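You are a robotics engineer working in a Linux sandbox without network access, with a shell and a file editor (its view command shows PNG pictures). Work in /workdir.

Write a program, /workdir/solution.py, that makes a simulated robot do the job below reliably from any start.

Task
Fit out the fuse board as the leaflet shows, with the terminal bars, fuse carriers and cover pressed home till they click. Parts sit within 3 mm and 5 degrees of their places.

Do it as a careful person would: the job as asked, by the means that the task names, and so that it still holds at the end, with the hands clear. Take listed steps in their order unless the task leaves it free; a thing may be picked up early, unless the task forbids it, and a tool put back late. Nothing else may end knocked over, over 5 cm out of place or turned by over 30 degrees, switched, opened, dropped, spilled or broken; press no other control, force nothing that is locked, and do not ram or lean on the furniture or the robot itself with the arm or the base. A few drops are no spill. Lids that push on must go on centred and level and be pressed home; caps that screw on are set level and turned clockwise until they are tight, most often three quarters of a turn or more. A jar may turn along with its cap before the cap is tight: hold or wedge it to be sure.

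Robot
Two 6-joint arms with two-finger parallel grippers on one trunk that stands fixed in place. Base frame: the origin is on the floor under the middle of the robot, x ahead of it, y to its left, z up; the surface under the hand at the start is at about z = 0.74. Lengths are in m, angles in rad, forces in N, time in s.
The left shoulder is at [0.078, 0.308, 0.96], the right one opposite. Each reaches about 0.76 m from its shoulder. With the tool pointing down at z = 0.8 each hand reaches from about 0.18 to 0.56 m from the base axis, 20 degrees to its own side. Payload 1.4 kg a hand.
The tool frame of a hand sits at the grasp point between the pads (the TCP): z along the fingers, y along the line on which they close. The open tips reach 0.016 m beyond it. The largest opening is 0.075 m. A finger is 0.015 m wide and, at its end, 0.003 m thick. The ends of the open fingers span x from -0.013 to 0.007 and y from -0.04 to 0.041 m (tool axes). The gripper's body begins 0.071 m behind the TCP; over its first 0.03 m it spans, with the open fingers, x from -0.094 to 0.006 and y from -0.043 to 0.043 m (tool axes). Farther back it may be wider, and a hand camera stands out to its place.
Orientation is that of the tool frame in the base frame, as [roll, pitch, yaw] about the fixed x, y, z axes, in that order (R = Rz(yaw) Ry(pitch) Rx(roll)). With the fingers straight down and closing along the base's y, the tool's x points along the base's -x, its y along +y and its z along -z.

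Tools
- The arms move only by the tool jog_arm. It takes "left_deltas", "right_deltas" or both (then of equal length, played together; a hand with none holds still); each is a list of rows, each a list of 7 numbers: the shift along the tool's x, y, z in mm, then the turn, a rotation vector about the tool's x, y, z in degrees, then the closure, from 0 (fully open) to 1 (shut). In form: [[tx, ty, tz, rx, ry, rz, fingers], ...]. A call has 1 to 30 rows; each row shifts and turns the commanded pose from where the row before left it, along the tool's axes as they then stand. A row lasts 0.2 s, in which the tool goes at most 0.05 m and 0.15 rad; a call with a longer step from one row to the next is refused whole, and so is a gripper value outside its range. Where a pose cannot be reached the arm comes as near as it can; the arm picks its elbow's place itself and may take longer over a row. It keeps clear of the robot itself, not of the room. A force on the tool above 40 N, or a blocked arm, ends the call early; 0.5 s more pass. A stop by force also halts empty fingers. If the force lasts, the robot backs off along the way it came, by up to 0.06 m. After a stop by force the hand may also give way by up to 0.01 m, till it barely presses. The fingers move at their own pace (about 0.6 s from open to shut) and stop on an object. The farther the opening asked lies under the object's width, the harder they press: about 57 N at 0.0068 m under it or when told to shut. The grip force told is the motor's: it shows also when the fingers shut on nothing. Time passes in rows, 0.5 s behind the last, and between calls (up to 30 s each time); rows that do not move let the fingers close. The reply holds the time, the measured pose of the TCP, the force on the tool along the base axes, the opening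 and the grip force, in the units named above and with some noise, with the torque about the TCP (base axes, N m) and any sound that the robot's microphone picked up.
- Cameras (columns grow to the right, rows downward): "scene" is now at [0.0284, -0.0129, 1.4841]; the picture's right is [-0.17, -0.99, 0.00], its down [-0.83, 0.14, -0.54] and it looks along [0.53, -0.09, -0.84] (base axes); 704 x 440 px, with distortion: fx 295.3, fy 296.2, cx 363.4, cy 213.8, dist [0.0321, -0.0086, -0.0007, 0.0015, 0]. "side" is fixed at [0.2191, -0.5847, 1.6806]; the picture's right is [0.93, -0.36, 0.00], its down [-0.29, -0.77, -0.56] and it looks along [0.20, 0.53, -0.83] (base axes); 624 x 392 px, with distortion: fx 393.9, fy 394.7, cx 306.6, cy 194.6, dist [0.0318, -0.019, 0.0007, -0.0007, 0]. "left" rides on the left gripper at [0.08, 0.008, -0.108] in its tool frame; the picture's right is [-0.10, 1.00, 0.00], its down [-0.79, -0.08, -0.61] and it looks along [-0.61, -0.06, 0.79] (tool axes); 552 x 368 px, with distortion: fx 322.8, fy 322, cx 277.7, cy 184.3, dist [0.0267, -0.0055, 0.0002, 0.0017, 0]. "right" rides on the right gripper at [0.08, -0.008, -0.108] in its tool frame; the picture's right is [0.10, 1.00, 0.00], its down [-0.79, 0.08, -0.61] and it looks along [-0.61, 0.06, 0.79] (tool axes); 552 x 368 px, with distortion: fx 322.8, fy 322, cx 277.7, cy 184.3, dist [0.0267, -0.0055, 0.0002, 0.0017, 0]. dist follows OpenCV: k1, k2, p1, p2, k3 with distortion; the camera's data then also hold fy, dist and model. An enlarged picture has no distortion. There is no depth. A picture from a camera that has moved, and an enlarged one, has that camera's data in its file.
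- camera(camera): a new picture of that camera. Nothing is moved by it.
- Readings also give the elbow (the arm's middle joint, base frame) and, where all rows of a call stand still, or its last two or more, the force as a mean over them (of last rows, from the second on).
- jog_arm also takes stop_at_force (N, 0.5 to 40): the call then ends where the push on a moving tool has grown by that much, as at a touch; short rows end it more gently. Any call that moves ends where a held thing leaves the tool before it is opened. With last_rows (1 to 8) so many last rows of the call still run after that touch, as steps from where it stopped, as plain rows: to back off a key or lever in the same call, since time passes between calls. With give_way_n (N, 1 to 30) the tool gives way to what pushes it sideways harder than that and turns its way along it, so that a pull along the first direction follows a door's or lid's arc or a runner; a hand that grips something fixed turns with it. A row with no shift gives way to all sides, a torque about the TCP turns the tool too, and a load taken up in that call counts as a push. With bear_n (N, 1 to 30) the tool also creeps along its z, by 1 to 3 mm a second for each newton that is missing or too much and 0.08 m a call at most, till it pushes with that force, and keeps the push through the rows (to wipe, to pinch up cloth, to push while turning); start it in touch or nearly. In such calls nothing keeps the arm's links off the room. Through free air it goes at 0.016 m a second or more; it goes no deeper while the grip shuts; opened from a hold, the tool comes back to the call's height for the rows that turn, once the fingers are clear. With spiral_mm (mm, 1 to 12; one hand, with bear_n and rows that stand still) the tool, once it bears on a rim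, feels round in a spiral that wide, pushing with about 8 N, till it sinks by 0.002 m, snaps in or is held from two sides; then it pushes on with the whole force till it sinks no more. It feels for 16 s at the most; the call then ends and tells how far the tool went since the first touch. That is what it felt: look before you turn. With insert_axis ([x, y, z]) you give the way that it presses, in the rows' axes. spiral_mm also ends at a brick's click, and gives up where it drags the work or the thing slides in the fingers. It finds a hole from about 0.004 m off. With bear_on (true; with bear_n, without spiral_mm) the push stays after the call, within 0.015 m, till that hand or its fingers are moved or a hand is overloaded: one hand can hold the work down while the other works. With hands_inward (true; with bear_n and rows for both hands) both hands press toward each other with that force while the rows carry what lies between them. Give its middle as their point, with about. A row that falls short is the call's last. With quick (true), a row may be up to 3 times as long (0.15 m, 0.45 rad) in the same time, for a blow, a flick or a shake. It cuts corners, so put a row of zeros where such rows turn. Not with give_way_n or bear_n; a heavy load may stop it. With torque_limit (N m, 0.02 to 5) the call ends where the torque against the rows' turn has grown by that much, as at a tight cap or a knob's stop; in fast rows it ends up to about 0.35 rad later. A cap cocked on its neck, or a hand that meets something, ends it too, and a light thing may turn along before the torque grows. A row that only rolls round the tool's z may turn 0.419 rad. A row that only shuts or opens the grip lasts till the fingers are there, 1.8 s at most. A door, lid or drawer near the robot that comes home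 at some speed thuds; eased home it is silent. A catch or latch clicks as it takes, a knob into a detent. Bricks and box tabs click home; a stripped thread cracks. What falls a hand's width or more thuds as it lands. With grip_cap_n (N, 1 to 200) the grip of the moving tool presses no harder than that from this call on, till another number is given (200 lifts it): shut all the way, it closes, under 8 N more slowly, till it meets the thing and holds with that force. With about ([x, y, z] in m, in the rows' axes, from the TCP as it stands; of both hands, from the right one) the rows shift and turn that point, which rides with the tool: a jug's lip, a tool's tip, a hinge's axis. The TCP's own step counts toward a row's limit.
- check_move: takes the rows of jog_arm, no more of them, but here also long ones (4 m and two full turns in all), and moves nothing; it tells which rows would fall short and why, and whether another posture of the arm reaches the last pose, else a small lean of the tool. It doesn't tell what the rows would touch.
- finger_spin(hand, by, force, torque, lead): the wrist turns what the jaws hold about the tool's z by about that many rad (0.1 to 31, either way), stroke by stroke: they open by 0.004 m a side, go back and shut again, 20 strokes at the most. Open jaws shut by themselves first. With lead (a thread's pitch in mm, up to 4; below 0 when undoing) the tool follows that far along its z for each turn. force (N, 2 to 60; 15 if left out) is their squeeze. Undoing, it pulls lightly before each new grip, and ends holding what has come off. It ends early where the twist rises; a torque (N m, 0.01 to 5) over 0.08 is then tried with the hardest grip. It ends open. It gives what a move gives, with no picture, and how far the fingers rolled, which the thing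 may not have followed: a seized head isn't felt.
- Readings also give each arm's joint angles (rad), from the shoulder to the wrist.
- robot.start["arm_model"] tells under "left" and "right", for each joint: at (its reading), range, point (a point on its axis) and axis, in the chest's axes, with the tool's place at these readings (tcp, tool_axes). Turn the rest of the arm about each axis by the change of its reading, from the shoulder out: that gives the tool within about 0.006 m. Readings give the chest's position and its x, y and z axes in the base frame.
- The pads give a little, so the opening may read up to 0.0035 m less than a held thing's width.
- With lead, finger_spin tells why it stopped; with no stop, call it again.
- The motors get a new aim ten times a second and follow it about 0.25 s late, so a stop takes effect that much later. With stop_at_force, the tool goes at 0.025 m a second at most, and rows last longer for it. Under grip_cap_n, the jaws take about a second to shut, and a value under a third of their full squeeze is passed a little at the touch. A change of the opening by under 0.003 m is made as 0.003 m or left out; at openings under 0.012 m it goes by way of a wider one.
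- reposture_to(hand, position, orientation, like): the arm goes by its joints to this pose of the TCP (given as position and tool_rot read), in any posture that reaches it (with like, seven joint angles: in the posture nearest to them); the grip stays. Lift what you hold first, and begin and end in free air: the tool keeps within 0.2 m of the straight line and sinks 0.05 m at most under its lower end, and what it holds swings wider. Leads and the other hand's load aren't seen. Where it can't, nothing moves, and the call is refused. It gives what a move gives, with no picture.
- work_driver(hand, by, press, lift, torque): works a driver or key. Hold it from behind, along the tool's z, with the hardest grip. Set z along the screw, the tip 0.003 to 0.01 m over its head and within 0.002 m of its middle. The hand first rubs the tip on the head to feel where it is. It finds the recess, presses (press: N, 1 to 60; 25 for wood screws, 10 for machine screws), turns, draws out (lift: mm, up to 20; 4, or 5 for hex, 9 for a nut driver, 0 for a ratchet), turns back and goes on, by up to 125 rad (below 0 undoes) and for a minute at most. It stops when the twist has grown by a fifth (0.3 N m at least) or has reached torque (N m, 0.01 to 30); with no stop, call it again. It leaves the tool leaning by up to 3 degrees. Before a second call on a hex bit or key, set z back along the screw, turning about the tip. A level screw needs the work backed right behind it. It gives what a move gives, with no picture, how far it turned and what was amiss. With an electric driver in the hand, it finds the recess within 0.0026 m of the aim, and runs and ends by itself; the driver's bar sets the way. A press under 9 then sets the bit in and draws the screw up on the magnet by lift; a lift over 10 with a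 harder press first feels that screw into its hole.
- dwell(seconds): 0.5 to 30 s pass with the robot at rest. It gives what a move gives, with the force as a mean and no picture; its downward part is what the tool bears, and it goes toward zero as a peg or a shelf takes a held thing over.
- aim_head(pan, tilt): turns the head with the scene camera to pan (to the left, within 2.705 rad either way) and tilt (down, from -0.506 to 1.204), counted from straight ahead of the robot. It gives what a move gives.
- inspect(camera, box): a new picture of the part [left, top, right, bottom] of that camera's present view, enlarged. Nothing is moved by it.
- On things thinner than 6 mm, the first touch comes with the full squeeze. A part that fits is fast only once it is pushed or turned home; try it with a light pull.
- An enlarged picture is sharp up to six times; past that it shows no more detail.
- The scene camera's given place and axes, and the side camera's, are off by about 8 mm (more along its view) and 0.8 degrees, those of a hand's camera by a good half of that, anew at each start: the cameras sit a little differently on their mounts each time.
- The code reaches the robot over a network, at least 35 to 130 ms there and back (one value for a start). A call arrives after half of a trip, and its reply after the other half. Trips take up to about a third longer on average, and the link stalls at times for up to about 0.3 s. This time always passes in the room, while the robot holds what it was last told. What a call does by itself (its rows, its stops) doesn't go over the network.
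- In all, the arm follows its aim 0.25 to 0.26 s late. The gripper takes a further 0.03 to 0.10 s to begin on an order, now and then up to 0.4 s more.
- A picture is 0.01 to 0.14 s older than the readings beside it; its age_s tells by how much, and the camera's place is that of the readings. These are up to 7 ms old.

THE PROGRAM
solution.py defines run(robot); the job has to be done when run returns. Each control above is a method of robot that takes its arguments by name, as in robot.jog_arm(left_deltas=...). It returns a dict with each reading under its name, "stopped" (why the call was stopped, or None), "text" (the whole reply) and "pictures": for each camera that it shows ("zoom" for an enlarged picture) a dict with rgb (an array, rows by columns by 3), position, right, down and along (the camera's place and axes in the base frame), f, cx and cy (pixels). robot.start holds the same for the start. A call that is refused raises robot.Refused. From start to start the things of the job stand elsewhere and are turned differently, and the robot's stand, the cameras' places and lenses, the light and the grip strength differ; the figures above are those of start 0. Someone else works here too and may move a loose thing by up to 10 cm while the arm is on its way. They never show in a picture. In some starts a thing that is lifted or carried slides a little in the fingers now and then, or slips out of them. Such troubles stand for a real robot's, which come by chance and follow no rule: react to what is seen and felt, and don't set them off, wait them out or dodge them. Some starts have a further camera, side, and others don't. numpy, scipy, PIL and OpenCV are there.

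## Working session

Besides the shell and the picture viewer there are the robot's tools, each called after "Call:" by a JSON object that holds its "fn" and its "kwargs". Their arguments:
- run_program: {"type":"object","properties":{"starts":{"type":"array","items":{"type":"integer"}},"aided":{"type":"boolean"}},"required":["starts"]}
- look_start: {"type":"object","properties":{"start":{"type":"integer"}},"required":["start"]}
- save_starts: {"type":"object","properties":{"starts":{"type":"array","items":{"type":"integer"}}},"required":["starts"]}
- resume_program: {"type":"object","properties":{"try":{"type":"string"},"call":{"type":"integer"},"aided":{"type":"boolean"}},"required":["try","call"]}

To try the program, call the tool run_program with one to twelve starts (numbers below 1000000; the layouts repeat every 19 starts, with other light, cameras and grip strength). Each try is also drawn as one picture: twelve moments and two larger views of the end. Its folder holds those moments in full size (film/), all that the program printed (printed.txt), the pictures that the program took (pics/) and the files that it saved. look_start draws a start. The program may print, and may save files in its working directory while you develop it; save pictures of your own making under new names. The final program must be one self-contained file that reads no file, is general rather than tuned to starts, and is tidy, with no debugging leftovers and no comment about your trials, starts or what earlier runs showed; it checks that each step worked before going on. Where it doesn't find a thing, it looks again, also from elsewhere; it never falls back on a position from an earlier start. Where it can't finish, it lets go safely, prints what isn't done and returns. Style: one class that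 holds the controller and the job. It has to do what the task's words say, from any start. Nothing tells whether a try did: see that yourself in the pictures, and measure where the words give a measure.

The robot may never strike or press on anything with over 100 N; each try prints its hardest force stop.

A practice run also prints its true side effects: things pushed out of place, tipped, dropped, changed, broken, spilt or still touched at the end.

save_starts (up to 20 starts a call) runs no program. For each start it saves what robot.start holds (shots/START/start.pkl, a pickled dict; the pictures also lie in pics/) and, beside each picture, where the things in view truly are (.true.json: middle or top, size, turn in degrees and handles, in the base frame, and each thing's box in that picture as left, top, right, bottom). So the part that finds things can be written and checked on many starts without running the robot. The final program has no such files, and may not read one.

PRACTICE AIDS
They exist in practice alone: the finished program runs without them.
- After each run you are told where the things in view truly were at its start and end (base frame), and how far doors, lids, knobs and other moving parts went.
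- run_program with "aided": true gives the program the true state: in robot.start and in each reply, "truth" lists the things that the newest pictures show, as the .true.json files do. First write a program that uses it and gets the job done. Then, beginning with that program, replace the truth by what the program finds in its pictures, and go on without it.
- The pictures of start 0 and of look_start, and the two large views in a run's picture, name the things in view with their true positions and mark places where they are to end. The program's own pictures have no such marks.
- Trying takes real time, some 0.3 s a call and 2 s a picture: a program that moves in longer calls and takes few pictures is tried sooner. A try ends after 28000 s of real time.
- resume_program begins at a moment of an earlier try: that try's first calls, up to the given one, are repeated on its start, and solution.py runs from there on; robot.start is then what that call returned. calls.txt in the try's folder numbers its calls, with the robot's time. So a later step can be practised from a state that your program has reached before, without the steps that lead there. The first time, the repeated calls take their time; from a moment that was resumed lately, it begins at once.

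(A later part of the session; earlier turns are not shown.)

```bash
cd /workdir && cat -n src/f_job.py | sed -n 1,300p
```

```text
     1	# ---------------------------------------------------------------- the controller and the job
     2	
     3	LEANS = (-35, -30, -25, -20, -10, 0, 10, 15, 20, 25, 30, 35, 40, 44, 48, 52, 56)
     4	SLANTS = [(0, 0), *product((-8, 8, -14, 14, -20, 20), (0,)), *product((-14, 0, 14), (-20, 20))]
     5	SHAKE = (0, 0.5, -0.5, 0.5, -0.5, 0)    # small rolls of the hand, which free the joints from their friction
     6	
     7	
     8	class FuseBoardJob:
     9	    """Steps that fail raise RuntimeError; the hand then lets go, looks again and tries anew."""
    10	
    11	    def __init__(self, robot):
    12	        self.robot = robot
    13	        self.sizes = {name: picture["rgb"].shape[1::-1] for name, picture in robot.start["pictures"].items()}
    14	        self.arms = [make_arm(name, robot.start) for name in ("left", "right")]
    15	        self.take_readings(robot.start)
    16	        for arm in self.arms:
    17	            arm.aim = arm.read
    18	        self.seats = seats()
    19	        self.loose = []
    20	        self.board = self.head = self.whole = self.working = None
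    21	        self.clicked = False
    22	
    23	    # ------------------------------------------------------------ moving
    24	
    25	    def take_readings(self, reply):
    26	        for arm in self.arms:
    27	            axes = Rotation.from_euler("xyz", reply[f"{arm.name}_tool_rot"]).as_matrix()
    28	            arm.read = frame(np.array(reply[f"{arm.name}_position"]) * 1000, axes)
    29	            arm.joints = solve(arm, arm.read, np.array(reply[f"{arm.name}_joint angles"])[JOINTS])[0]
    30	            arm.pose = true_pose(arm, arm.joints)
    31	            arm.opening = reply[f"{arm.name}_opening"] * 1000
    32	            arm.force = np.array(reply[f"{arm.name}_ft_force"])
    33	
    34	    def send(self, arm, aims=(), pace=30.0, still=0):
    35	        """Leads the arm's command through these poses, in rows rounded as the robot rounds them."""
    36	        rows = []
    37	        for aim in aims:
    38	            start, twist = arm.aim, between(arm.aim, aim)
    39	            count = int(max(np.linalg.norm(twist[:3]) / pace, np.linalg.norm(twist[3:]) / 0.12)) + 1
    40	            for n in range(1, count + 1):
    41	                row = between(arm.aim, start @ step(twist * n / count))
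    42	                rows.append([*row[:3].round(1), *np.degrees(row[3:]).round(2), arm.closure])
    43	                arm.aim = arm.aim @ frame(rows[-1][:3]) @ spin(*rows[-1][3:6])
    44	        rows = np.array(rows + [[0] * 6 + [arm.closure]] * still, float).tolist()
    45	        for first in range(0, len(rows), 30):
    46	            reply = self.robot.jog_arm(**{f"{arm.name}_deltas": rows[first:first + 30]})
    47	            self.take_readings(reply)
    48	            self.clicked |= any(sound in str(reply.get("heard")) for sound in ("snap", "click"))
    49	            if reply["stopped"] or "out of reach" in reply["text"]:
    50	                arm.aim, arm.adrift = arm.read, True
    51	                raise RuntimeError(f"the {arm.name} arm was stopped: {reply['stopped'] or 'out of reach'}")
    52	
    53	    def set_fingers(self, arm, opening):
    54	        arm.closure = float(np.clip(1 - opening / FULL_OPENING, 0, 1))
    55	        self.send(arm, still=3)
    56	
    57	    def reach(self, arm, target):
    58	        joints, room = joints_for(arm, target)
    59	        if room < 2:
    60	            raise RuntimeError(f"the {arm.name} arm cannot reach {target[:3, 3].round()}")
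    61	        return joints
    62	
    63	    def command(self, arm, target, force=0.0, point=None):
    64	        """The command that holds the tool at a pose while a point of it pushes straight down."""
    65	        joints = self.reach(arm, target)
    66	        weight = 0 if arm.held is None else KINDS[arm.held.thing.kind].weight
    67	        lead = (force - weight) * give(arm, joints, (0, 0, 0) if point is None else point - target[:3, 3])
    68	        return frame(arm.trim) @ forward(arm, np.clip(joints + lead, arm.low + 0.02, arm.high - 0.02))[0]
    69	
    70	    def glide(self, arm, target, pace=10.0, shake=SHAKE):
    71	        """Goes straight to a nearby pose; gives how far the tool stays off, along the base axes."""
    72	        aim = self.command(arm, target)
    73	        self.send(arm, [aim @ spin(z=roll) for roll in shake], pace)
    74	        return (arm.pose - target)[:3, 3]
    75	
    76	    def settle(self, arm, target, within=1.0, pace=10.0, rounds=5):
    77	        """Glides to a pose and trims the command until the tool is there."""
    78	        for count in range(rounds):
    79	            miss = self.glide(arm, target, pace)
    80	            note('  settle', miss) #DEV
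    81	            if np.linalg.norm(miss[:2]) < within and abs(miss[2]) < 2 + within:
    82	                break
    83	            arm.trim = np.clip(arm.trim - (0.4 if count else 0.15) * miss, (-4, -4, -4), (4, 4, 12))
    84	        return miss
    85	
    86	    def rise(self, arm, height, pace=6.0):
    87	        """Goes straight up into free air, where a command that a stop has changed is known again."""
    88	        target = raised(arm.pose, height)
    89	        for _ in range(4):
    90	            if self.glide(arm, target, pace, SHAKE[-3:])[2] > -4 and not arm.adrift:
    91	                break
    92	            if arm.adrift:
    93	                self.send(arm, [arm.aim @ spin(z=roll) for roll in 2 * SHAKE])
    94	                arm.aim, arm.adrift, arm.trim = arm.read, False, np.zeros(3)
    95	
    96	    def sweep(self, arm, *stations, pace=35.0):
    97	        """A free move by the joints, through these joint angles."""
    98	        path = [solve(arm, arm.aim, arm.joints)[0]]
    99	        for joints in stations:
   100	            path += list(np.linspace(path[-1], joints, int(np.abs(joints - path[-1]).max() / 0.11) + 2)[1:])
   101	        arm.trim = np.zeros(3)
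   102	        self.send(arm, [forward(arm, joints)[0] for joints in path[1:]], pace)
   103	
   104	    def obstacles(self, without=None):
   105	        things = [(thing.model, thing.pose) for thing in self.loose if thing is not without]
   106	        return [(self.board_model(), self.board), *things]
   107	
   108	    def travel(self, arm, target):
   109	        """Goes to a pose over everything in between, and not along the leaflet at the back."""
   110	        points = hand_points(FULL_OPENING * (1 - arm.closure) if arm.held is None else arm.opening)
   111	        if arm.held is not None:
   112	            points = np.r_[points, apply(arm.held.pose, surface_points(arm.held.model))]
   113	        start, obstacles = arm.pose, self.obstacles()
   114	        drawn = [frame((min(0, 600 - pose[0, 3]), 0, 0)) @ pose for pose in (start, target)]
   115	        way = [start, *drawn, target] if np.linalg.norm((start - target)[:2, 3]) > 60 else [start, target]
   116	        level = min(max(start[2, 3], target[2, 3]), min(start[2, 3], target[2, 3]) + 60)
   117	        floor = TABLE_Z + (62 if len(way) > 2 else 15)
   118	        for lift in (0, 12, 25, 40, 55, 70, 90, 115):
   119	            stations = [joints_for(arm, raised(pose, max(0, level + lift - pose[2, 3])))[0] for pose in way]
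   120	            swept = np.concatenate([apply(true_pose(arm, joints), points)
   121	                                    for a, b in zip(stations, stations[1:])
   122	                                    for joints in np.linspace(a, b, int(np.abs(a - b).max() / 0.04) + 2)])
   123	            low = swept[swept[:, 2] < TABLE_Z + 115]
   124	            if not len(low) or (low[:, 2].min() > floor and clearance(low, obstacles) > 12):
   125	                break
   126	        pace = 35 if arm.held is None else 25
   127	        if level + lift > start[2, 3] + 10:
   128	            self.sweep(arm, stations[0], pace=pace)
   129	        self.sweep(arm, *stations[1:], pace=pace)
   130	        if level + lift > target[2, 3] + 2:
   131	            self.sweep(arm, self.reach(arm, target), pace=15)
   132	
   133	    def park(self, arm):
   134	        """Takes the hand out of the head camera's view and out of the other hand's way."""
   135	        target = pointing((170, arm.side * 540, 950), arm.side * 45)
   136	        if self.board is None:
   137	            self.sweep(arm, self.reach(arm, target))
   138	        elif np.linalg.norm((arm.pose - target)[:3, 3]) > 60:
   139	            self.travel(arm, target)
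   140	
   141	    def approach(self, arm, target, opening):
   142	        """Parks the other hand and brings this one, empty, to a pose."""
   143	        self.park(self.arms[arm is self.arms[0]])
   144	        self.working, arm.closure = arm, float(1 - opening / FULL_OPENING)
   145	        self.travel(arm, target)
   146	
   147	    def bear(self, arm, target, force, point=None, pace=8.0):
   148	        """Pushes a point straight down with a force; gives how high the tool stays over the target."""
   149	        aim = self.command(arm, target, force, point)
   150	        self.send(arm, [aim @ spin(z=roll) for roll in SHAKE[-3:]], pace)
   151	        note('bear', force, arm.force, (arm.pose - target)[:3, 3], between(target, arm.pose)[3:] * 57.3, self.clicked) #DEV
   152	        return (arm.pose - target)[2, 3]
   153	
   154	    def strength(self, arm, target, point):
   155	        """The hardest push that the arm can keep up in this pose."""
   156	        return MOST_GIVE / np.abs(give(arm, joints_for(arm, target)[0], point - target[:3, 3])).max()
   157	
   158	    def press(self, arm, target, point, most):
   159	        """Pushes with growing force until a click is heard."""
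   160	        for force in np.linspace(4, most, int(most / 4.5) + 1)[1:]:
   161	            if not self.clicked:
   162	                self.bear(arm, target, force, point)
   163	
   164	    # ------------------------------------------------------------ seeing
   165	
   166	    def picture(self, camera, box=None):
   167	        box = (0, 0, *self.sizes[camera]) if box is None else box
   168	        return make_view(self.robot.inspect(camera=camera, box=[int(side) for side in box])["pictures"]["zoom"])
   169	
   170	    def zoom_on(self, camera, x, y):
   171	        """An enlarged picture of the head camera that holds this stretch of the table."""
   172	        pixels = project(self.whole, apply(inverse(camera), list(product(x, y, (TABLE_Z, TABLE_Z + 50)))))
   173	        return self.picture("scene", [*np.maximum(pixels.min(0), 0), *np.minimum(pixels.max(0), self.sizes["scene"])])
   174	
   175	    def board_model(self):
   176	        blocks = board_blocks()
   177	        for seat in self.seats:
   178	            if seat.filled:
   179	                shape = KINDS[seat.kind]
   180	                size = np.abs(seat.pose[:3, :3] @ shape.size)
   181	                blocks.append(block(*apply(seat.pose, (0, 0, shape.base)), size, seat.colour, shape.radius, 0.4))
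   182	        return solid(blocks)
   183	
   184	    def find_the_board(self):
   185	        """Finds the board, and from it the head camera's true pose."""
   186	        for pan, tilt in ((0.0, 0.95), (0.15, 0.9), (-0.15, 1.0)):
   187	            self.take_readings(self.robot.aim_head(pan=pan, tilt=tilt))
   188	            self.whole = self.picture("scene")
   189	            rough = find_board(self.whole)
   190	            if rough is None:
   191	                continue
   192	            x, y = rough[:2, 3]
   193	            view = self.zoom_on(self.whole.told, (x - 110, x + 110), (y - 215, y + 215))
   194	            fit = locate(view, self.board_model(), inverse(view.told) @ rough, spread(8, 1.5))
   195	            if fit.quality > 0.5:
   196	                self.board = levelled(view.told @ fit.pose, TABLE_Z)
   197	                self.head = self.board @ inverse(fit.pose)
   198	                return
   199	        raise RuntimeError("the board is not to be seen")
   200	
   201	    def survey(self):
   202	        """Finds the parts that are not yet on the board."""
   203	        for arm in self.arms:
   204	            self.park(arm)
   205	        views = [self.zoom_on(self.head, (290, 810), (y - 240, y + 240)) for y in (-380, 0, 380)]
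   206	        wanted = [(seat.kind, seat.colour) for seat in self.seats if not seat.filled]
   207	        self.loose = find_parts(table_map(views, self.head), wanted)
   208	        note('survey', len(self.loose), 'of', len(wanted)) #DEV
   209	
   210	    def calibrate_camera(self, arm):
   211	        """Finds where the hand's camera truly sits from the fingertips in its picture."""
   212	        self.set_fingers(arm, FULL_OPENING)
   213	        for x, y, lean in ((300, 350, -10), (280, 280, -15), (330, 420, -5), (260, 380, -20)):
   214	            self.sweep(arm, self.reach(arm, pointing((x, arm.side * y, 930), 0, lean)))
   215	            view = self.picture(arm.name)
   216	            told = inverse(view.told) @ arm.read
   217	            tips = (APEX + (0, arm.opening / 2, 0)) * [(1, -1, 1), (1, 1, 1)]
   218	            found = [find_apex(view, pixel) for pixel in project(view, apply(told, tips))]
   219	            if all(pixel is not None for pixel in found):
   220	                def misfit(twist):
   221	                    return np.r_[(project(view, apply(told @ step(twist), tips)) - found).ravel(),
   222	                                 twist[:3] * 0.05, twist[3:] * 40]
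   223	                result = least_squares(misfit, np.zeros(6))
   224	                note('eye', result.x * DEG, result.cost) #DEV
   225	                if result.cost < 1.0:
   226	                    arm.eye = told @ step(result.x)
   227	                    return
   228	        raise RuntimeError(f"the {arm.name} fingertips are not to be seen")
   229	
   230	    def calibrate_arm(self, arm):
   231	        """Looks at the board from several postures to learn the arm's errors."""
   232	        self.park(self.arms[arm is self.arms[0]])
   233	        good = 0
   234	        for x, y, z, yaw, lean in ((80, -60, 160, 0, 15), (30, -30, 125, 0, 35), (110, -20, 120, 75, 0),
   235	                                   (100, -70, 140, -25, 10), (60, -50, 170, 20, 25), (20, -80, 150, 0, 20)):
   236	            place = apply(self.board, (-arm.side * x, y, z))
   237	            self.sweep(arm, self.reach(arm, pointing(place, arm.side * yaw, lean)))
   238	            good += self.sight_board(arm, self.look(arm), tries=1200 if good else 3000) is not None
   239	            if good == 3:
   240	                return
   241	        raise RuntimeError(f"the {arm.name} camera does not make out the board")
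   242	
   243	    def look(self, arm):
   244	        view = self.picture(arm.name)
   245	        hide_hand(view, arm.eye, arm.opening)
   246	        return view
   247	
   248	    def sight_board(self, arm, view, covered=(), tries=800):
   249	        """Learns from the board where the arm is; gives the board's pose in the camera's frame, or None."""
   250	        view = Record(**{**vars(view), "free": view.free.copy()})
   251	        if len(covered):
   252	            hide(view, covered, 6)
   253	        doubt, tool = tool_doubt(arm), inverse(self.board) @ arm.pose
   254	        fit = locate(view, self.board_model(), arm.eye @ inverse(tool), carried(doubt, tool), tries=tries)
   255	        seen = self.board @ inverse(fit.pose) @ arm.eye
   256	        cov, surprise = carried(fit.cov, inverse(seen) @ self.board), between(arm.pose, seen)
   257	        note('board', fit.match, fit.quality, surprise * DEG, np.sqrt(np.diag(cov)) * DEG) #DEV
   258	        if fit.match < 0.5 or fit.quality < 0.45 or surprise @ np.linalg.solve(doubt + cov, surprise) > 50:
   259	            return None
   260	        learn(arm, seen, cov)
   261	        arm.pose = true_pose(arm, arm.joints)
   262	        return fit.pose
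   263	
   264	    def sight_loose(self, arm, thing, pose, doubt):
   265	        """A loose part's pose as this arm has to reckon with it here."""
   266	        view, camera = self.look(arm), arm.eye @ inverse(arm.pose)
   267	        others = [(model, camera @ place) for model, place in self.obstacles(thing)
   268	                  if np.linalg.norm((place - thing.pose)[:2, 3]) < 90 + 0.9 * model.span.max()]
   269	        fit = locate(view, thing.model, camera @ pose, doubt, others, tries=600)
   270	        note('loose', fit.match, fit.quality, between(camera @ pose, fit.pose) * DEG) #DEV
   271	        if fit.match < 0.5 or fit.quality < 0.45:
   272	            raise RuntimeError(f"the {thing.colour} {thing.kind} is not where it was")
   273	        return levelled(inverse(camera) @ fit.pose)
   274	
   275	    def find_again(self, arm, thing):
   276	        """A first sight of a loose part from the hand, near where the head camera saw it."""
   277	        doubt = carried(tool_doubt(arm), inverse(thing.pose) @ arm.pose) + spread((3, 3, 1), (0.3, 0.3, 5))
   278	        return self.sight_loose(arm, thing, thing.pose, doubt)
   279	
   280	    def sight_held(self, arm, view, doubt):
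   281	        """Measures anew how the part lies in the hand; tells whether it was made out."""
   282	        held = arm.held
   283	        others = [(self.board_model(), arm.eye @ inverse(arm.pose) @ self.board)]
   284	        fit = locate(view, held.model, arm.eye @ held.pose, doubt, others, tries=500)
   285	        note('held', fit.match, fit.quality, between(arm.eye @ held.pose, fit.pose) * DEG) #DEV
   286	        if fit.quality > 0.4:
   287	            held.pose = inverse(arm.eye) @ fit.pose
   288	        return fit.quality > 0.4
   289	
   290	    def sight_seated(self, arm, seat):
   291	        """How a part that has been let go lies in its seat's frame, or None."""
   292	        view, model = self.look(arm), solid(part_blocks(seat.kind, seat.colour))
   293	        place = arm.eye @ inverse(arm.pose) @ self.board @ seat.pose
   294	        board = self.sight_board(arm, view, apply(raised(place, 2), corners(model)[::len(model.span)]))
   295	        board = place @ inverse(seat.pose) if board is None else board
   296	        fit = locate(view, model, board @ raised(seat.pose, 1), spread((0.8, 1, 2.5), (4, 3, 1)),
   297	                     [(self.board_model(), board)], tries=500)
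   298	        note('seated', fit.match, fit.quality, between(board @ seat.pose, fit.pose) * DEG) #DEV
   299	        return None if fit.quality < 0.4 else inverse(board @ seat.pose) @ fit.pose
   300	
```

```bash
cd /workdir && cat -n src/f_job.py | sed -n 300,600p; cat src/dev.py
```

```text
   300	
   301	    # ------------------------------------------------------------ planning
   302	
   303	    def strain(self, arm, tool, opening, obstacles, least_room=9):
   304	        """A cost for a tool pose, from the room that the joints and the hand have; infinite if they have none."""
   305	        points = apply(tool, hand_points(opening))
   306	        room = joints_for(arm, tool)[1] if points[:, 2].min() > TABLE_Z - 3.5 else 0
   307	        if room < least_room:
   308	            return np.inf
   309	        gap = clearance(points[points[:, 2] < TABLE_Z + 110], obstacles)
   310	        return np.inf if gap < 0.5 else 1.5 * max(0, 22 - room) + 8 * max(0, 3 - gap)
   311	
   312	    def hands(self, most_lean=90):
   313	        return [(number, lean) for number in (0, 1) for lean in LEANS if abs(lean) <= most_lean]
   314	
   315	    def ways_to_take(self, thing, pose, hands, slants=((0, 0),)):
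   316	        """The best grip on a thing at this pose, for each (arm's number, lean) that has one."""
   317	        width, around, ways = KINDS[thing.kind].size[0], self.obstacles(thing), {}
   318	        for (number, lean), flip, (roll, skew) in product(hands, (0, 180), slants):
   319	            grip = grasp(thing.kind, lean, flip, roll, skew)
   320	            for slack in (14, 8):
   321	                opening = min(width + slack + 0.5 * abs(skew), FULL_OPENING)
   322	                cost = (self.strain(self.arms[number], pose @ grip, opening, around)
   323	                        + 2 * abs(roll) + 0.8 * abs(skew) + 14 - slack)
   324	                if cost < ways.get((number, lean), Record(cost=np.inf)).cost:
   325	                    ways[number, lean] = Record(cost=cost, grip=grip, opening=opening)
   326	        return ways
   327	
   328	    def ways_to_set(self, thing, goal, hands, rolls=(0,)):
   329	        """The best turn of a held thing at its goal, for each (arm's number, lean) that has one."""
   330	        width, around, ways = KINDS[thing.kind].size[0], self.obstacles(thing), {}
   331	        for (number, lean), flip, roll in product(hands, (0, 180), rolls):
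   332	            turned = spin(z=flip) @ spin(y=roll)
   333	            tool = raised(goal @ turned @ grasp(thing.kind, lean), 3)
   334	            cost = self.strain(self.arms[number], tool, width + 2, around) + 4 * abs(roll) + 0.5 * abs(lean - 10)
   335	            if cost < ways.get((number, lean), Record(cost=np.inf)).cost:
   336	                ways[number, lean] = Record(cost=cost, turned=turned)
   337	        return ways
   338	
   339	    def plan(self, thing, takings, settings):
   340	        """The best pair of a way to take a thing and a way to set it down, or None."""
   341	        plans = [Record(thing=thing, arm=self.arms[number], lean=lean, grip=take.grip, opening=take.opening,
   342	                        turned=settings[number, lean].turned,
   343	                        cost=take.cost + settings[number, lean].cost + 10 * (self.arms[number] is not self.working))
   344	                 for (number, lean), take in takings.items() if (number, lean) in settings]
   345	        return cheapest(plans)
   346	
   347	    def plan_relay(self, thing, takings, settings):
   348	        """A plan that takes a thing to a free spot on the table, from where it can be fitted."""
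   349	        hands = sorted(takings, key=lambda hand: takings[hand].cost + 0.5 * abs(hand[1]))[:3]
   350	        around, points, plans = self.obstacles(thing), surface_points(thing.model), []
   351	        for x, y, yaw in product((360, 405, 470), range(-120, 361, 60), (-90, -45, 0, 45)):
   352	            spot = frame((x, y, TABLE_Z)) @ spin(z=yaw)
   353	            if clearance(apply(spot, points), around) > 25:
   354	                there = self.plan(thing, takings, self.ways_to_set(thing, spot, hands))
   355	                onward = there and self.plan(thing, self.ways_to_take(thing, spot, settings), settings)
   356	                if onward:
   357	                    there.spot = spot
   358	                    there.cost += onward.cost + 0.03 * np.linalg.norm((spot - thing.pose)[:2, 3])
   359	                    plans.append(there)
   360	        return cheapest(plans)
   361	
   362	    def plan_drag(self, thing):
   363	        """A plan that hooks a far part from behind and draws it nearer along the table."""
   364	        around, plans = self.obstacles(thing), []
   365	        for arm, lean, flip, behind in product(self.arms, range(-58, 59, 4), (0, 180), (14, 9, 5)):
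   366	            grip = hook(lean, flip, np.sign(lean) * behind)
   367	            back = -np.sign(lean) * (thing.pose @ spin(z=flip))[:3, 0]
   368	            cost = self.strain(arm, thing.pose @ grip, 0, around, 5) if abs(lean) > 20 else np.inf
   369	            for length in range(15, 151, 15) if cost < np.inf else ():
   370	                pose = frame(back * length) @ thing.pose
   371	                if (clearance(apply(pose, surface_points(thing.model)), around) < 18
   372	                        or self.strain(arm, pose @ grip, 0, around, 5) == np.inf):
   373	                    break
   374	                plans.append(Record(thing=thing, arm=arm, grip=grip, shift=back * length,
   375	                                    cost=cost + abs(lean) - 4 * behind + 2 * max(pose[0, 3], 620)))
   376	        return cheapest(plans)
   377	
   378	    # ------------------------------------------------------------ handling parts
   379	
   380	    def pick(self, plan):
   381	        arm, thing, shape = plan.arm, plan.thing, KINDS[plan.thing.kind]
   382	        over = top_of(thing.kind) - shape.tip + 9
   383	        self.approach(arm, raised(thing.pose @ plan.grip, over + 16), plan.opening)
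   384	        pose = self.find_again(arm, thing)
   385	        self.settle(arm, raised(pose @ plan.grip, over), 2.0)
   386	        pose = self.sight_loose(arm, thing, pose, spread(1.5, (0.4, 0.4, 2)))
   387	        miss = self.settle(arm, pose @ plan.grip, 1.2, pace=3, rounds=4)
   388	        if miss[2] > 3:
   389	            raise RuntimeError(f"the fingers do not get down beside the {thing.colour} {thing.kind}")
   390	        self.set_fingers(arm, 0)
   391	        note('gripped', miss, arm.opening) #DEV
   392	        if not shape.size[0] - 4 < arm.opening < shape.size[0] + 4:
   393	            self.set_fingers(arm, max(plan.opening, arm.opening + 6))
   394	            raise RuntimeError(f"the fingers missed the {thing.colour} {thing.kind}")
   395	        self.loose = [other for other in self.loose if other is not thing]
   396	        held = inverse(frame(miss @ pose[:3, :3] * (0, 1, 1)) @ grasp(thing.kind, plan.lean))
   397	        slant = np.degrees(np.arcsin(abs(plan.grip[2, 1])))
   398	        arm.held = Record(thing=thing, pose=held, origin=pose @ plan.grip @ held,
   399	                          model=solid(part_blocks(thing.kind, thing.colour)))
   400	        self.send(arm, [self.command(arm, raised(arm.pose, shape.below + rise)) for rise in (3, 8, 14, 22)], pace=5)
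   401	        if not self.sight_held(arm, self.look(arm), spread((0.7, 2.5, 2.5), (4, 1 + slant / 2, 1))):
   402	            raise RuntimeError(f"the {thing.colour} {thing.kind} does not lie well in the hand")
   403	
   404	    def let_go(self, arm, target, slack):
   405	        """Keeps the part lightly down on its place, opens the fingers a little and takes them straight up."""
   406	        kind = arm.held.thing.kind
   407	        self.send(arm, [self.command(arm, target, 1.2)], pace=15)
   408	        note('eased', (arm.pose - target)[:3, 3]) #DEV
   409	        arm.held = None
   410	        self.set_fingers(arm, KINDS[kind].size[0] + slack)
   411	        self.rise(arm, top_of(kind) - KINDS[kind].tip + 16, pace=4)
   412	
   413	    def put_down(self, arm, spot):
   414	        """Stands the held part on the table, or in the rack."""
   415	        thing, target = arm.held.thing, spot @ inverse(arm.held.pose)
   416	        below = KINDS[thing.kind].below
   417	        self.travel(arm, raised(target, below + 22))
   418	        self.settle(arm, raised(target, below + 8), 1.0 if below else 3.0)
   419	        self.glide(arm, target, pace=2)
   420	        self.bear(arm, target, 2)
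   421	        thing.pose = levelled(arm.pose @ arm.held.pose, thing.pose[2, 3])
   422	        self.let_go(arm, target, 10)
   423	        self.loose.append(thing)
   424	
   425	    def drag(self, plan):
   426	        arm, thing = plan.arm, plan.thing
   427	        self.approach(arm, raised(thing.pose @ plan.grip, 35), 0)
   428	        pose = self.find_again(arm, thing)
   429	        target = pose @ plan.grip
   430	        self.settle(arm, raised(target, 18), 2.0)
   431	        note('hooked', self.glide(arm, target, pace=3)) #DEV
   432	        self.glide(arm, frame(plan.shift) @ target, pace=6, shake=[0])
   433	        self.rise(arm, 35)
   434	        thing.pose = frame(plan.shift) @ thing.pose
   435	        thing.pose = levelled(self.find_again(arm, thing), TABLE_Z)
   436	
   437	    def line_up(self, arm, place, height):
   438	        """Holds the part true over its place on the board; gives the tool's pose for the part at that place."""
   439	        for count in range(4):
   440	            target = self.board @ place @ inverse(arm.held.pose)
   441	            self.settle(arm, raised(target, height + (0 if count else 5)), 1.0 if count else 2.5)
   442	            view = self.look(arm)
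   443	            seen = self.sight_held(arm, view, spread((0.4, 1.5, 1.5), (2.5, 0.5, 0.5)))
   444	            board = self.sight_board(arm, view, apply(arm.eye @ arm.held.pose, corners(arm.held.model)))
   445	            if seen and board is not None and count:
   446	                note('off', between(board @ place, arm.eye @ arm.held.pose) * DEG) #DEV
   447	                target = self.board @ place @ inverse(arm.held.pose)
   448	                if np.linalg.norm((arm.pose - target)[:2, 3]) > 1:
   449	                    self.settle(arm, raised(target, height))
   450	                return target
   451	        raise RuntimeError("the part cannot be lined up with its place")
   452	
   453	    def insert(self, seat, plan):
   454	        """Takes the held part into its seat and, as far as the arm's posture allows, presses it home."""
   455	        arm, shape, place = plan.arm, KINDS[seat.kind], seat.pose @ plan.turned
   456	        self.travel(arm, raised(self.board @ place @ inverse(arm.held.pose), shape.entry + 16))
   457	        point = apply(self.board @ place, (0, 0, top_of(seat.kind) - shape.size[2] / 2))
   458	        self.clicked = False
   459	        for _ in range(4):
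   460	            target = self.line_up(arm, place, shape.entry + 6)
   461	            self.glide(arm, target, pace=2)
   462	            if self.bear(arm, target, 4, point) < shape.caught:
   463	                break
   464	        else:
   465	            raise RuntimeError(f"the {seat.name} does not go in")
   466	        seat.filled = True
   467	        if seat.kind != "shield":
   468	            self.press(arm, target, point, min(self.strength(arm, target, point), 24))
   469	        seat.done = self.clicked
   470	        self.look(arm) #DEV
   471	        self.let_go(arm, target, 3 if seat.kind == "shield" else 6)
   472	        if seat.kind == "shield":
   473	            self.sight_seated(arm, seat)
   474	            seat.done = True
   475	
   476	    def push_home(self, seat):
   477	        """Presses a part that lies in its seat with the shut fingers of the arm that can push hardest there."""
   478	        point = apply(self.board @ seat.pose, (0, 0, top_of(seat.kind)))
   479	        plans = []
   480	        for arm, yaw, lean in product(self.arms, (-30, -15, 0, 15, 30), range(0, 50, 5)):
   481	            target = poking(point, yaw, lean)
   482	            strain = self.strain(arm, raised(target, 4), 0, self.obstacles())
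   483	            plans.append(Record(arm=arm, target=target,
   484	                                cost=0.3 * strain + 0.03 * abs(yaw) - self.strength(arm, target, point)))
   485	        arm, target = cheapest(plans).arm, cheapest(plans).target
   486	        note('== push', seat.name, arm.name, between(pointing(point), target)[3:] * 57.3, self.strength(arm, target, point)) #DEV
   487	        self.approach(arm, raised(target, 25), 0)
   488	        self.sight_board(arm, self.look(arm))
   489	        self.settle(arm, raised(target, 10), 1.2)
   490	        self.clicked = False
   491	        self.glide(arm, target, pace=3)
   492	        self.bear(arm, target, 4, point)
   493	        self.press(arm, target, point, 1.1 * self.strength(arm, target, point))
   494	        try:
   495	            if not self.clicked:
   496	                self.bear(arm, target, 33, point, pace=30)
   497	            self.glide(arm, target, pace=15)
   498	        finally:
   499	            seat.done = self.clicked
   500	        self.rise(arm, 25)
   501	        if not seat.done:
   502	            raise RuntimeError(f"the {seat.name} does not click")
   503	
   504	    def fill(self, seat):
   505	        """Gets a fitting part into a seat, by way of the table if it lies awkwardly."""
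   506	        things = [thing for thing in self.loose if (thing.kind, thing.colour) == (seat.kind, seat.colour)]
   507	        if not things:
   508	            raise RuntimeError(f"there is no {seat.colour} {seat.kind} to be seen")
   509	        rolls = (0, -1.5, 1.5, -2.5, 2.5) if seat.kind == "bar" else (0,)
   510	        settings = self.ways_to_set(things[0], self.board @ seat.pose, self.hands(KINDS[seat.kind].lean), rolls)
   511	        for _ in range(6):
   512	            plan = cheapest(self.plan(thing, self.ways_to_take(thing, thing.pose, settings), settings)
   513	                            for thing in things)
   514	            if plan:
   515	                note('==', seat.name, plan.arm.name, plan.lean, plan.opening, plan.cost) #DEV
   516	                self.pick(plan)
   517	                return self.insert(seat, plan)
   518	            thing = min(things, key=lambda thing: thing.pose[0, 3])
   519	            takings = self.ways_to_take(thing, thing.pose, self.hands(), SLANTS if seat.kind == "bar" else SLANTS[:1])
   520	            plan = self.plan_relay(thing, takings, settings)
   521	            if plan:
   522	                note('== relay', thing.pose[:2, 3], plan.arm.name, plan.lean, plan.opening, plan.cost, plan.spot[:2, 3], heading(plan.spot)) #DEV
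   523	                self.pick(plan)
   524	                self.put_down(plan.arm, plan.spot @ plan.turned)
   525	                continue
   526	            plan = self.plan_drag(thing)
   527	            if not plan:
   528	                break
   529	            note('== drag', thing.pose[:2, 3], plan.arm.name, plan.shift) #DEV
   530	            self.drag(plan)
   531	        raise RuntimeError(f"the {seat.colour} {seat.kind} cannot be got at")
   532	
   533	    def prepare(self):
   534	        for arm in self.arms:
   535	            self.calibrate_camera(arm)
   536	            self.park(arm)
   537	        self.find_the_board()
   538	        self.survey()
   539	        for arm in self.arms:
   540	            self.calibrate_arm(arm)
   541	
   542	    def recover(self):
   543	        """Frees the hands after a mishap and looks the table over again."""
   544	        arm = self.working
   545	        if arm is not None:
   546	            held = arm.held
   547	            if held is not None and arm.opening > KINDS[held.thing.kind].size[0] - 4:
   548	                self.rise(arm, 20)
   549	                self.put_down(arm, held.origin)
   550	            arm.held = None
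   551	            self.rise(arm, 30)
   552	        self.survey()
   553	
   554	    def persist(self, seat, task, state):
   555	        """Works on a seat until it is in this state."""
   556	        for attempt in range(6):
   557	            try:
   558	                if attempt:
   559	                    self.recover()
   560	                if not getattr(seat, state):
   561	                    task(seat)
   562	                return
   563	            except RuntimeError as mishap:
   564	                note('MISHAP', mishap) #DEV
   565	                print(f"{seat.name}: {mishap}")
   566	        raise RuntimeError(f"the {seat.name} could not be fitted")
   567	
   568	    def run(self):
   569	        try:
   570	            self.prepare()
   571	            for kind in KINDS:
   572	                for task, state in ((self.fill, "filled"), (self.push_home, "done")):
   573	                    for seat in self.seats:
   574	                        if seat.kind == kind:
   575	                            self.persist(seat, task, state)
   576	        except RuntimeError as mishap:
   577	            print(f"Stopping: {mishap}.")
   578	        for arm in self.arms:
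   579	            self.park(arm)
   580	        missing = [seat.name for seat in self.seats if not seat.done]
   581	        print("Not done: " + ", ".join(missing) + "." if missing else "The fuse board is fitted out.")
   582	
   583	
   584	def run(robot):
   585	    FuseBoardJob(robot).run()
import pickle, time, traceback
DEG = np.array([1, 1, 1, 57.3, 57.3, 57.3])
LOG = Record(n=0, clock=0.0, fits=[], calls=[], lines=[], states={})
def note(*a):
    f = lambda x: ('[' + ' '.join(f'{v:.1f}' for v in x) + ']' if isinstance(x, np.ndarray) else f'{x:.2f}' if isinstance(x, (float, np.floating)) else str(x))
    LOG.lines.append(f'{LOG.n:4d} {LOG.clock:5.0f} ' + ' '.join(map(f, a)))
class Proxy:
    def __init__(s, robot): s._r = robot; s.start = robot.start; s.Refused = robot.Refused
    def __getattr__(s, name):
        def f(**k):
            LOG.n += 1
            r = getattr(s._r, name)(**k)
            if 'clock' in r:
                LOG.clock = r['clock']
                LOG.calls.append((LOG.n, name, k, {a: b for a, b in r.items() if a not in ('pictures', 'text')}))
                odd = [l for l in r['text'].split('\n') if not l.startswith(('left_', 'right_', 'clock', 'chest', 'head pan', 'left joints', 'right joints', 'stops so far', 'truth'))]
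                if odd: note('TEXT', ' / '.join(odd)[:300])
            elif 'pictures' in r: r['pictures']['zoom']['call'] = LOG.n
            return r
        return f
_make_view, _locate = make_view, locate
def make_view(p):
    v = _make_view(p); v.call = p.get('call'); return v
def locate(view, model, prior, cov, others=(), tries=1200):
    fit = _locate(view, model, prior, cov, others, tries)
    if tries != 300: LOG.fits.append(dict(call=view.call, free=cv2.imencode('.png', view.free)[1], model=model, prior=prior, cov=cov, others=others, tries=tries, fit=fit, line=len(LOG.lines)))
    return fit
def checkpoint(job):
    LOG.states[LOG.n] = pickle.dumps({k: v if k != 'whole' else Record(f=v.f, centre=v.centre, told=v.told) for k, v in vars(job).items() if k not in ('robot', 'prepare')})
_fill = FuseBoardJob.fill
def fill(self, seat):
    self.send(self.arms[0], still=1); checkpoint(self); note('checkpoint'); return _fill(self, seat)
FuseBoardJob.fill = fill
_push = FuseBoardJob.push_home
def push_home(self, seat):
    self.send(self.arms[0], still=1); checkpoint(self); note('checkpoint'); return _push(self, seat)
FuseBoardJob.push_home = push_home
def script(job): job.run()
RESUME = None
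def run(robot):
    try:
        if RESUME:
            import base64, zlib
            job = FuseBoardJob.__new__(FuseBoardJob); vars(job).update(pickle.loads(zlib.decompress(base64.b64decode(RESUME[1])))); job.robot = Proxy(robot); LOG.n = RESUME[0]
            job.prepare = lambda: None
            for arm in job.arms: vars(arm).setdefault('adrift', False)
            job.loose = [make_thing(t.kind, t.colour, t.pose, t.ground) for t in job.loose]
            old = job.seats; job.seats = seats()
            for a, b in zip(old, job.seats): b.filled = a.filled; b.done = getattr(a, 'done', a.filled)
        else: job = FuseBoardJob(Proxy(robot))
        script(job)
    except Exception:
        note(traceback.format_exc()); print(traceback.format_exc()[-600:])
    finally:
        open('notes.txt', 'w').write('\n'.join(LOG.lines) + '\n'); pickle.dump(LOG, open('log.pkl', 'wb'))
```

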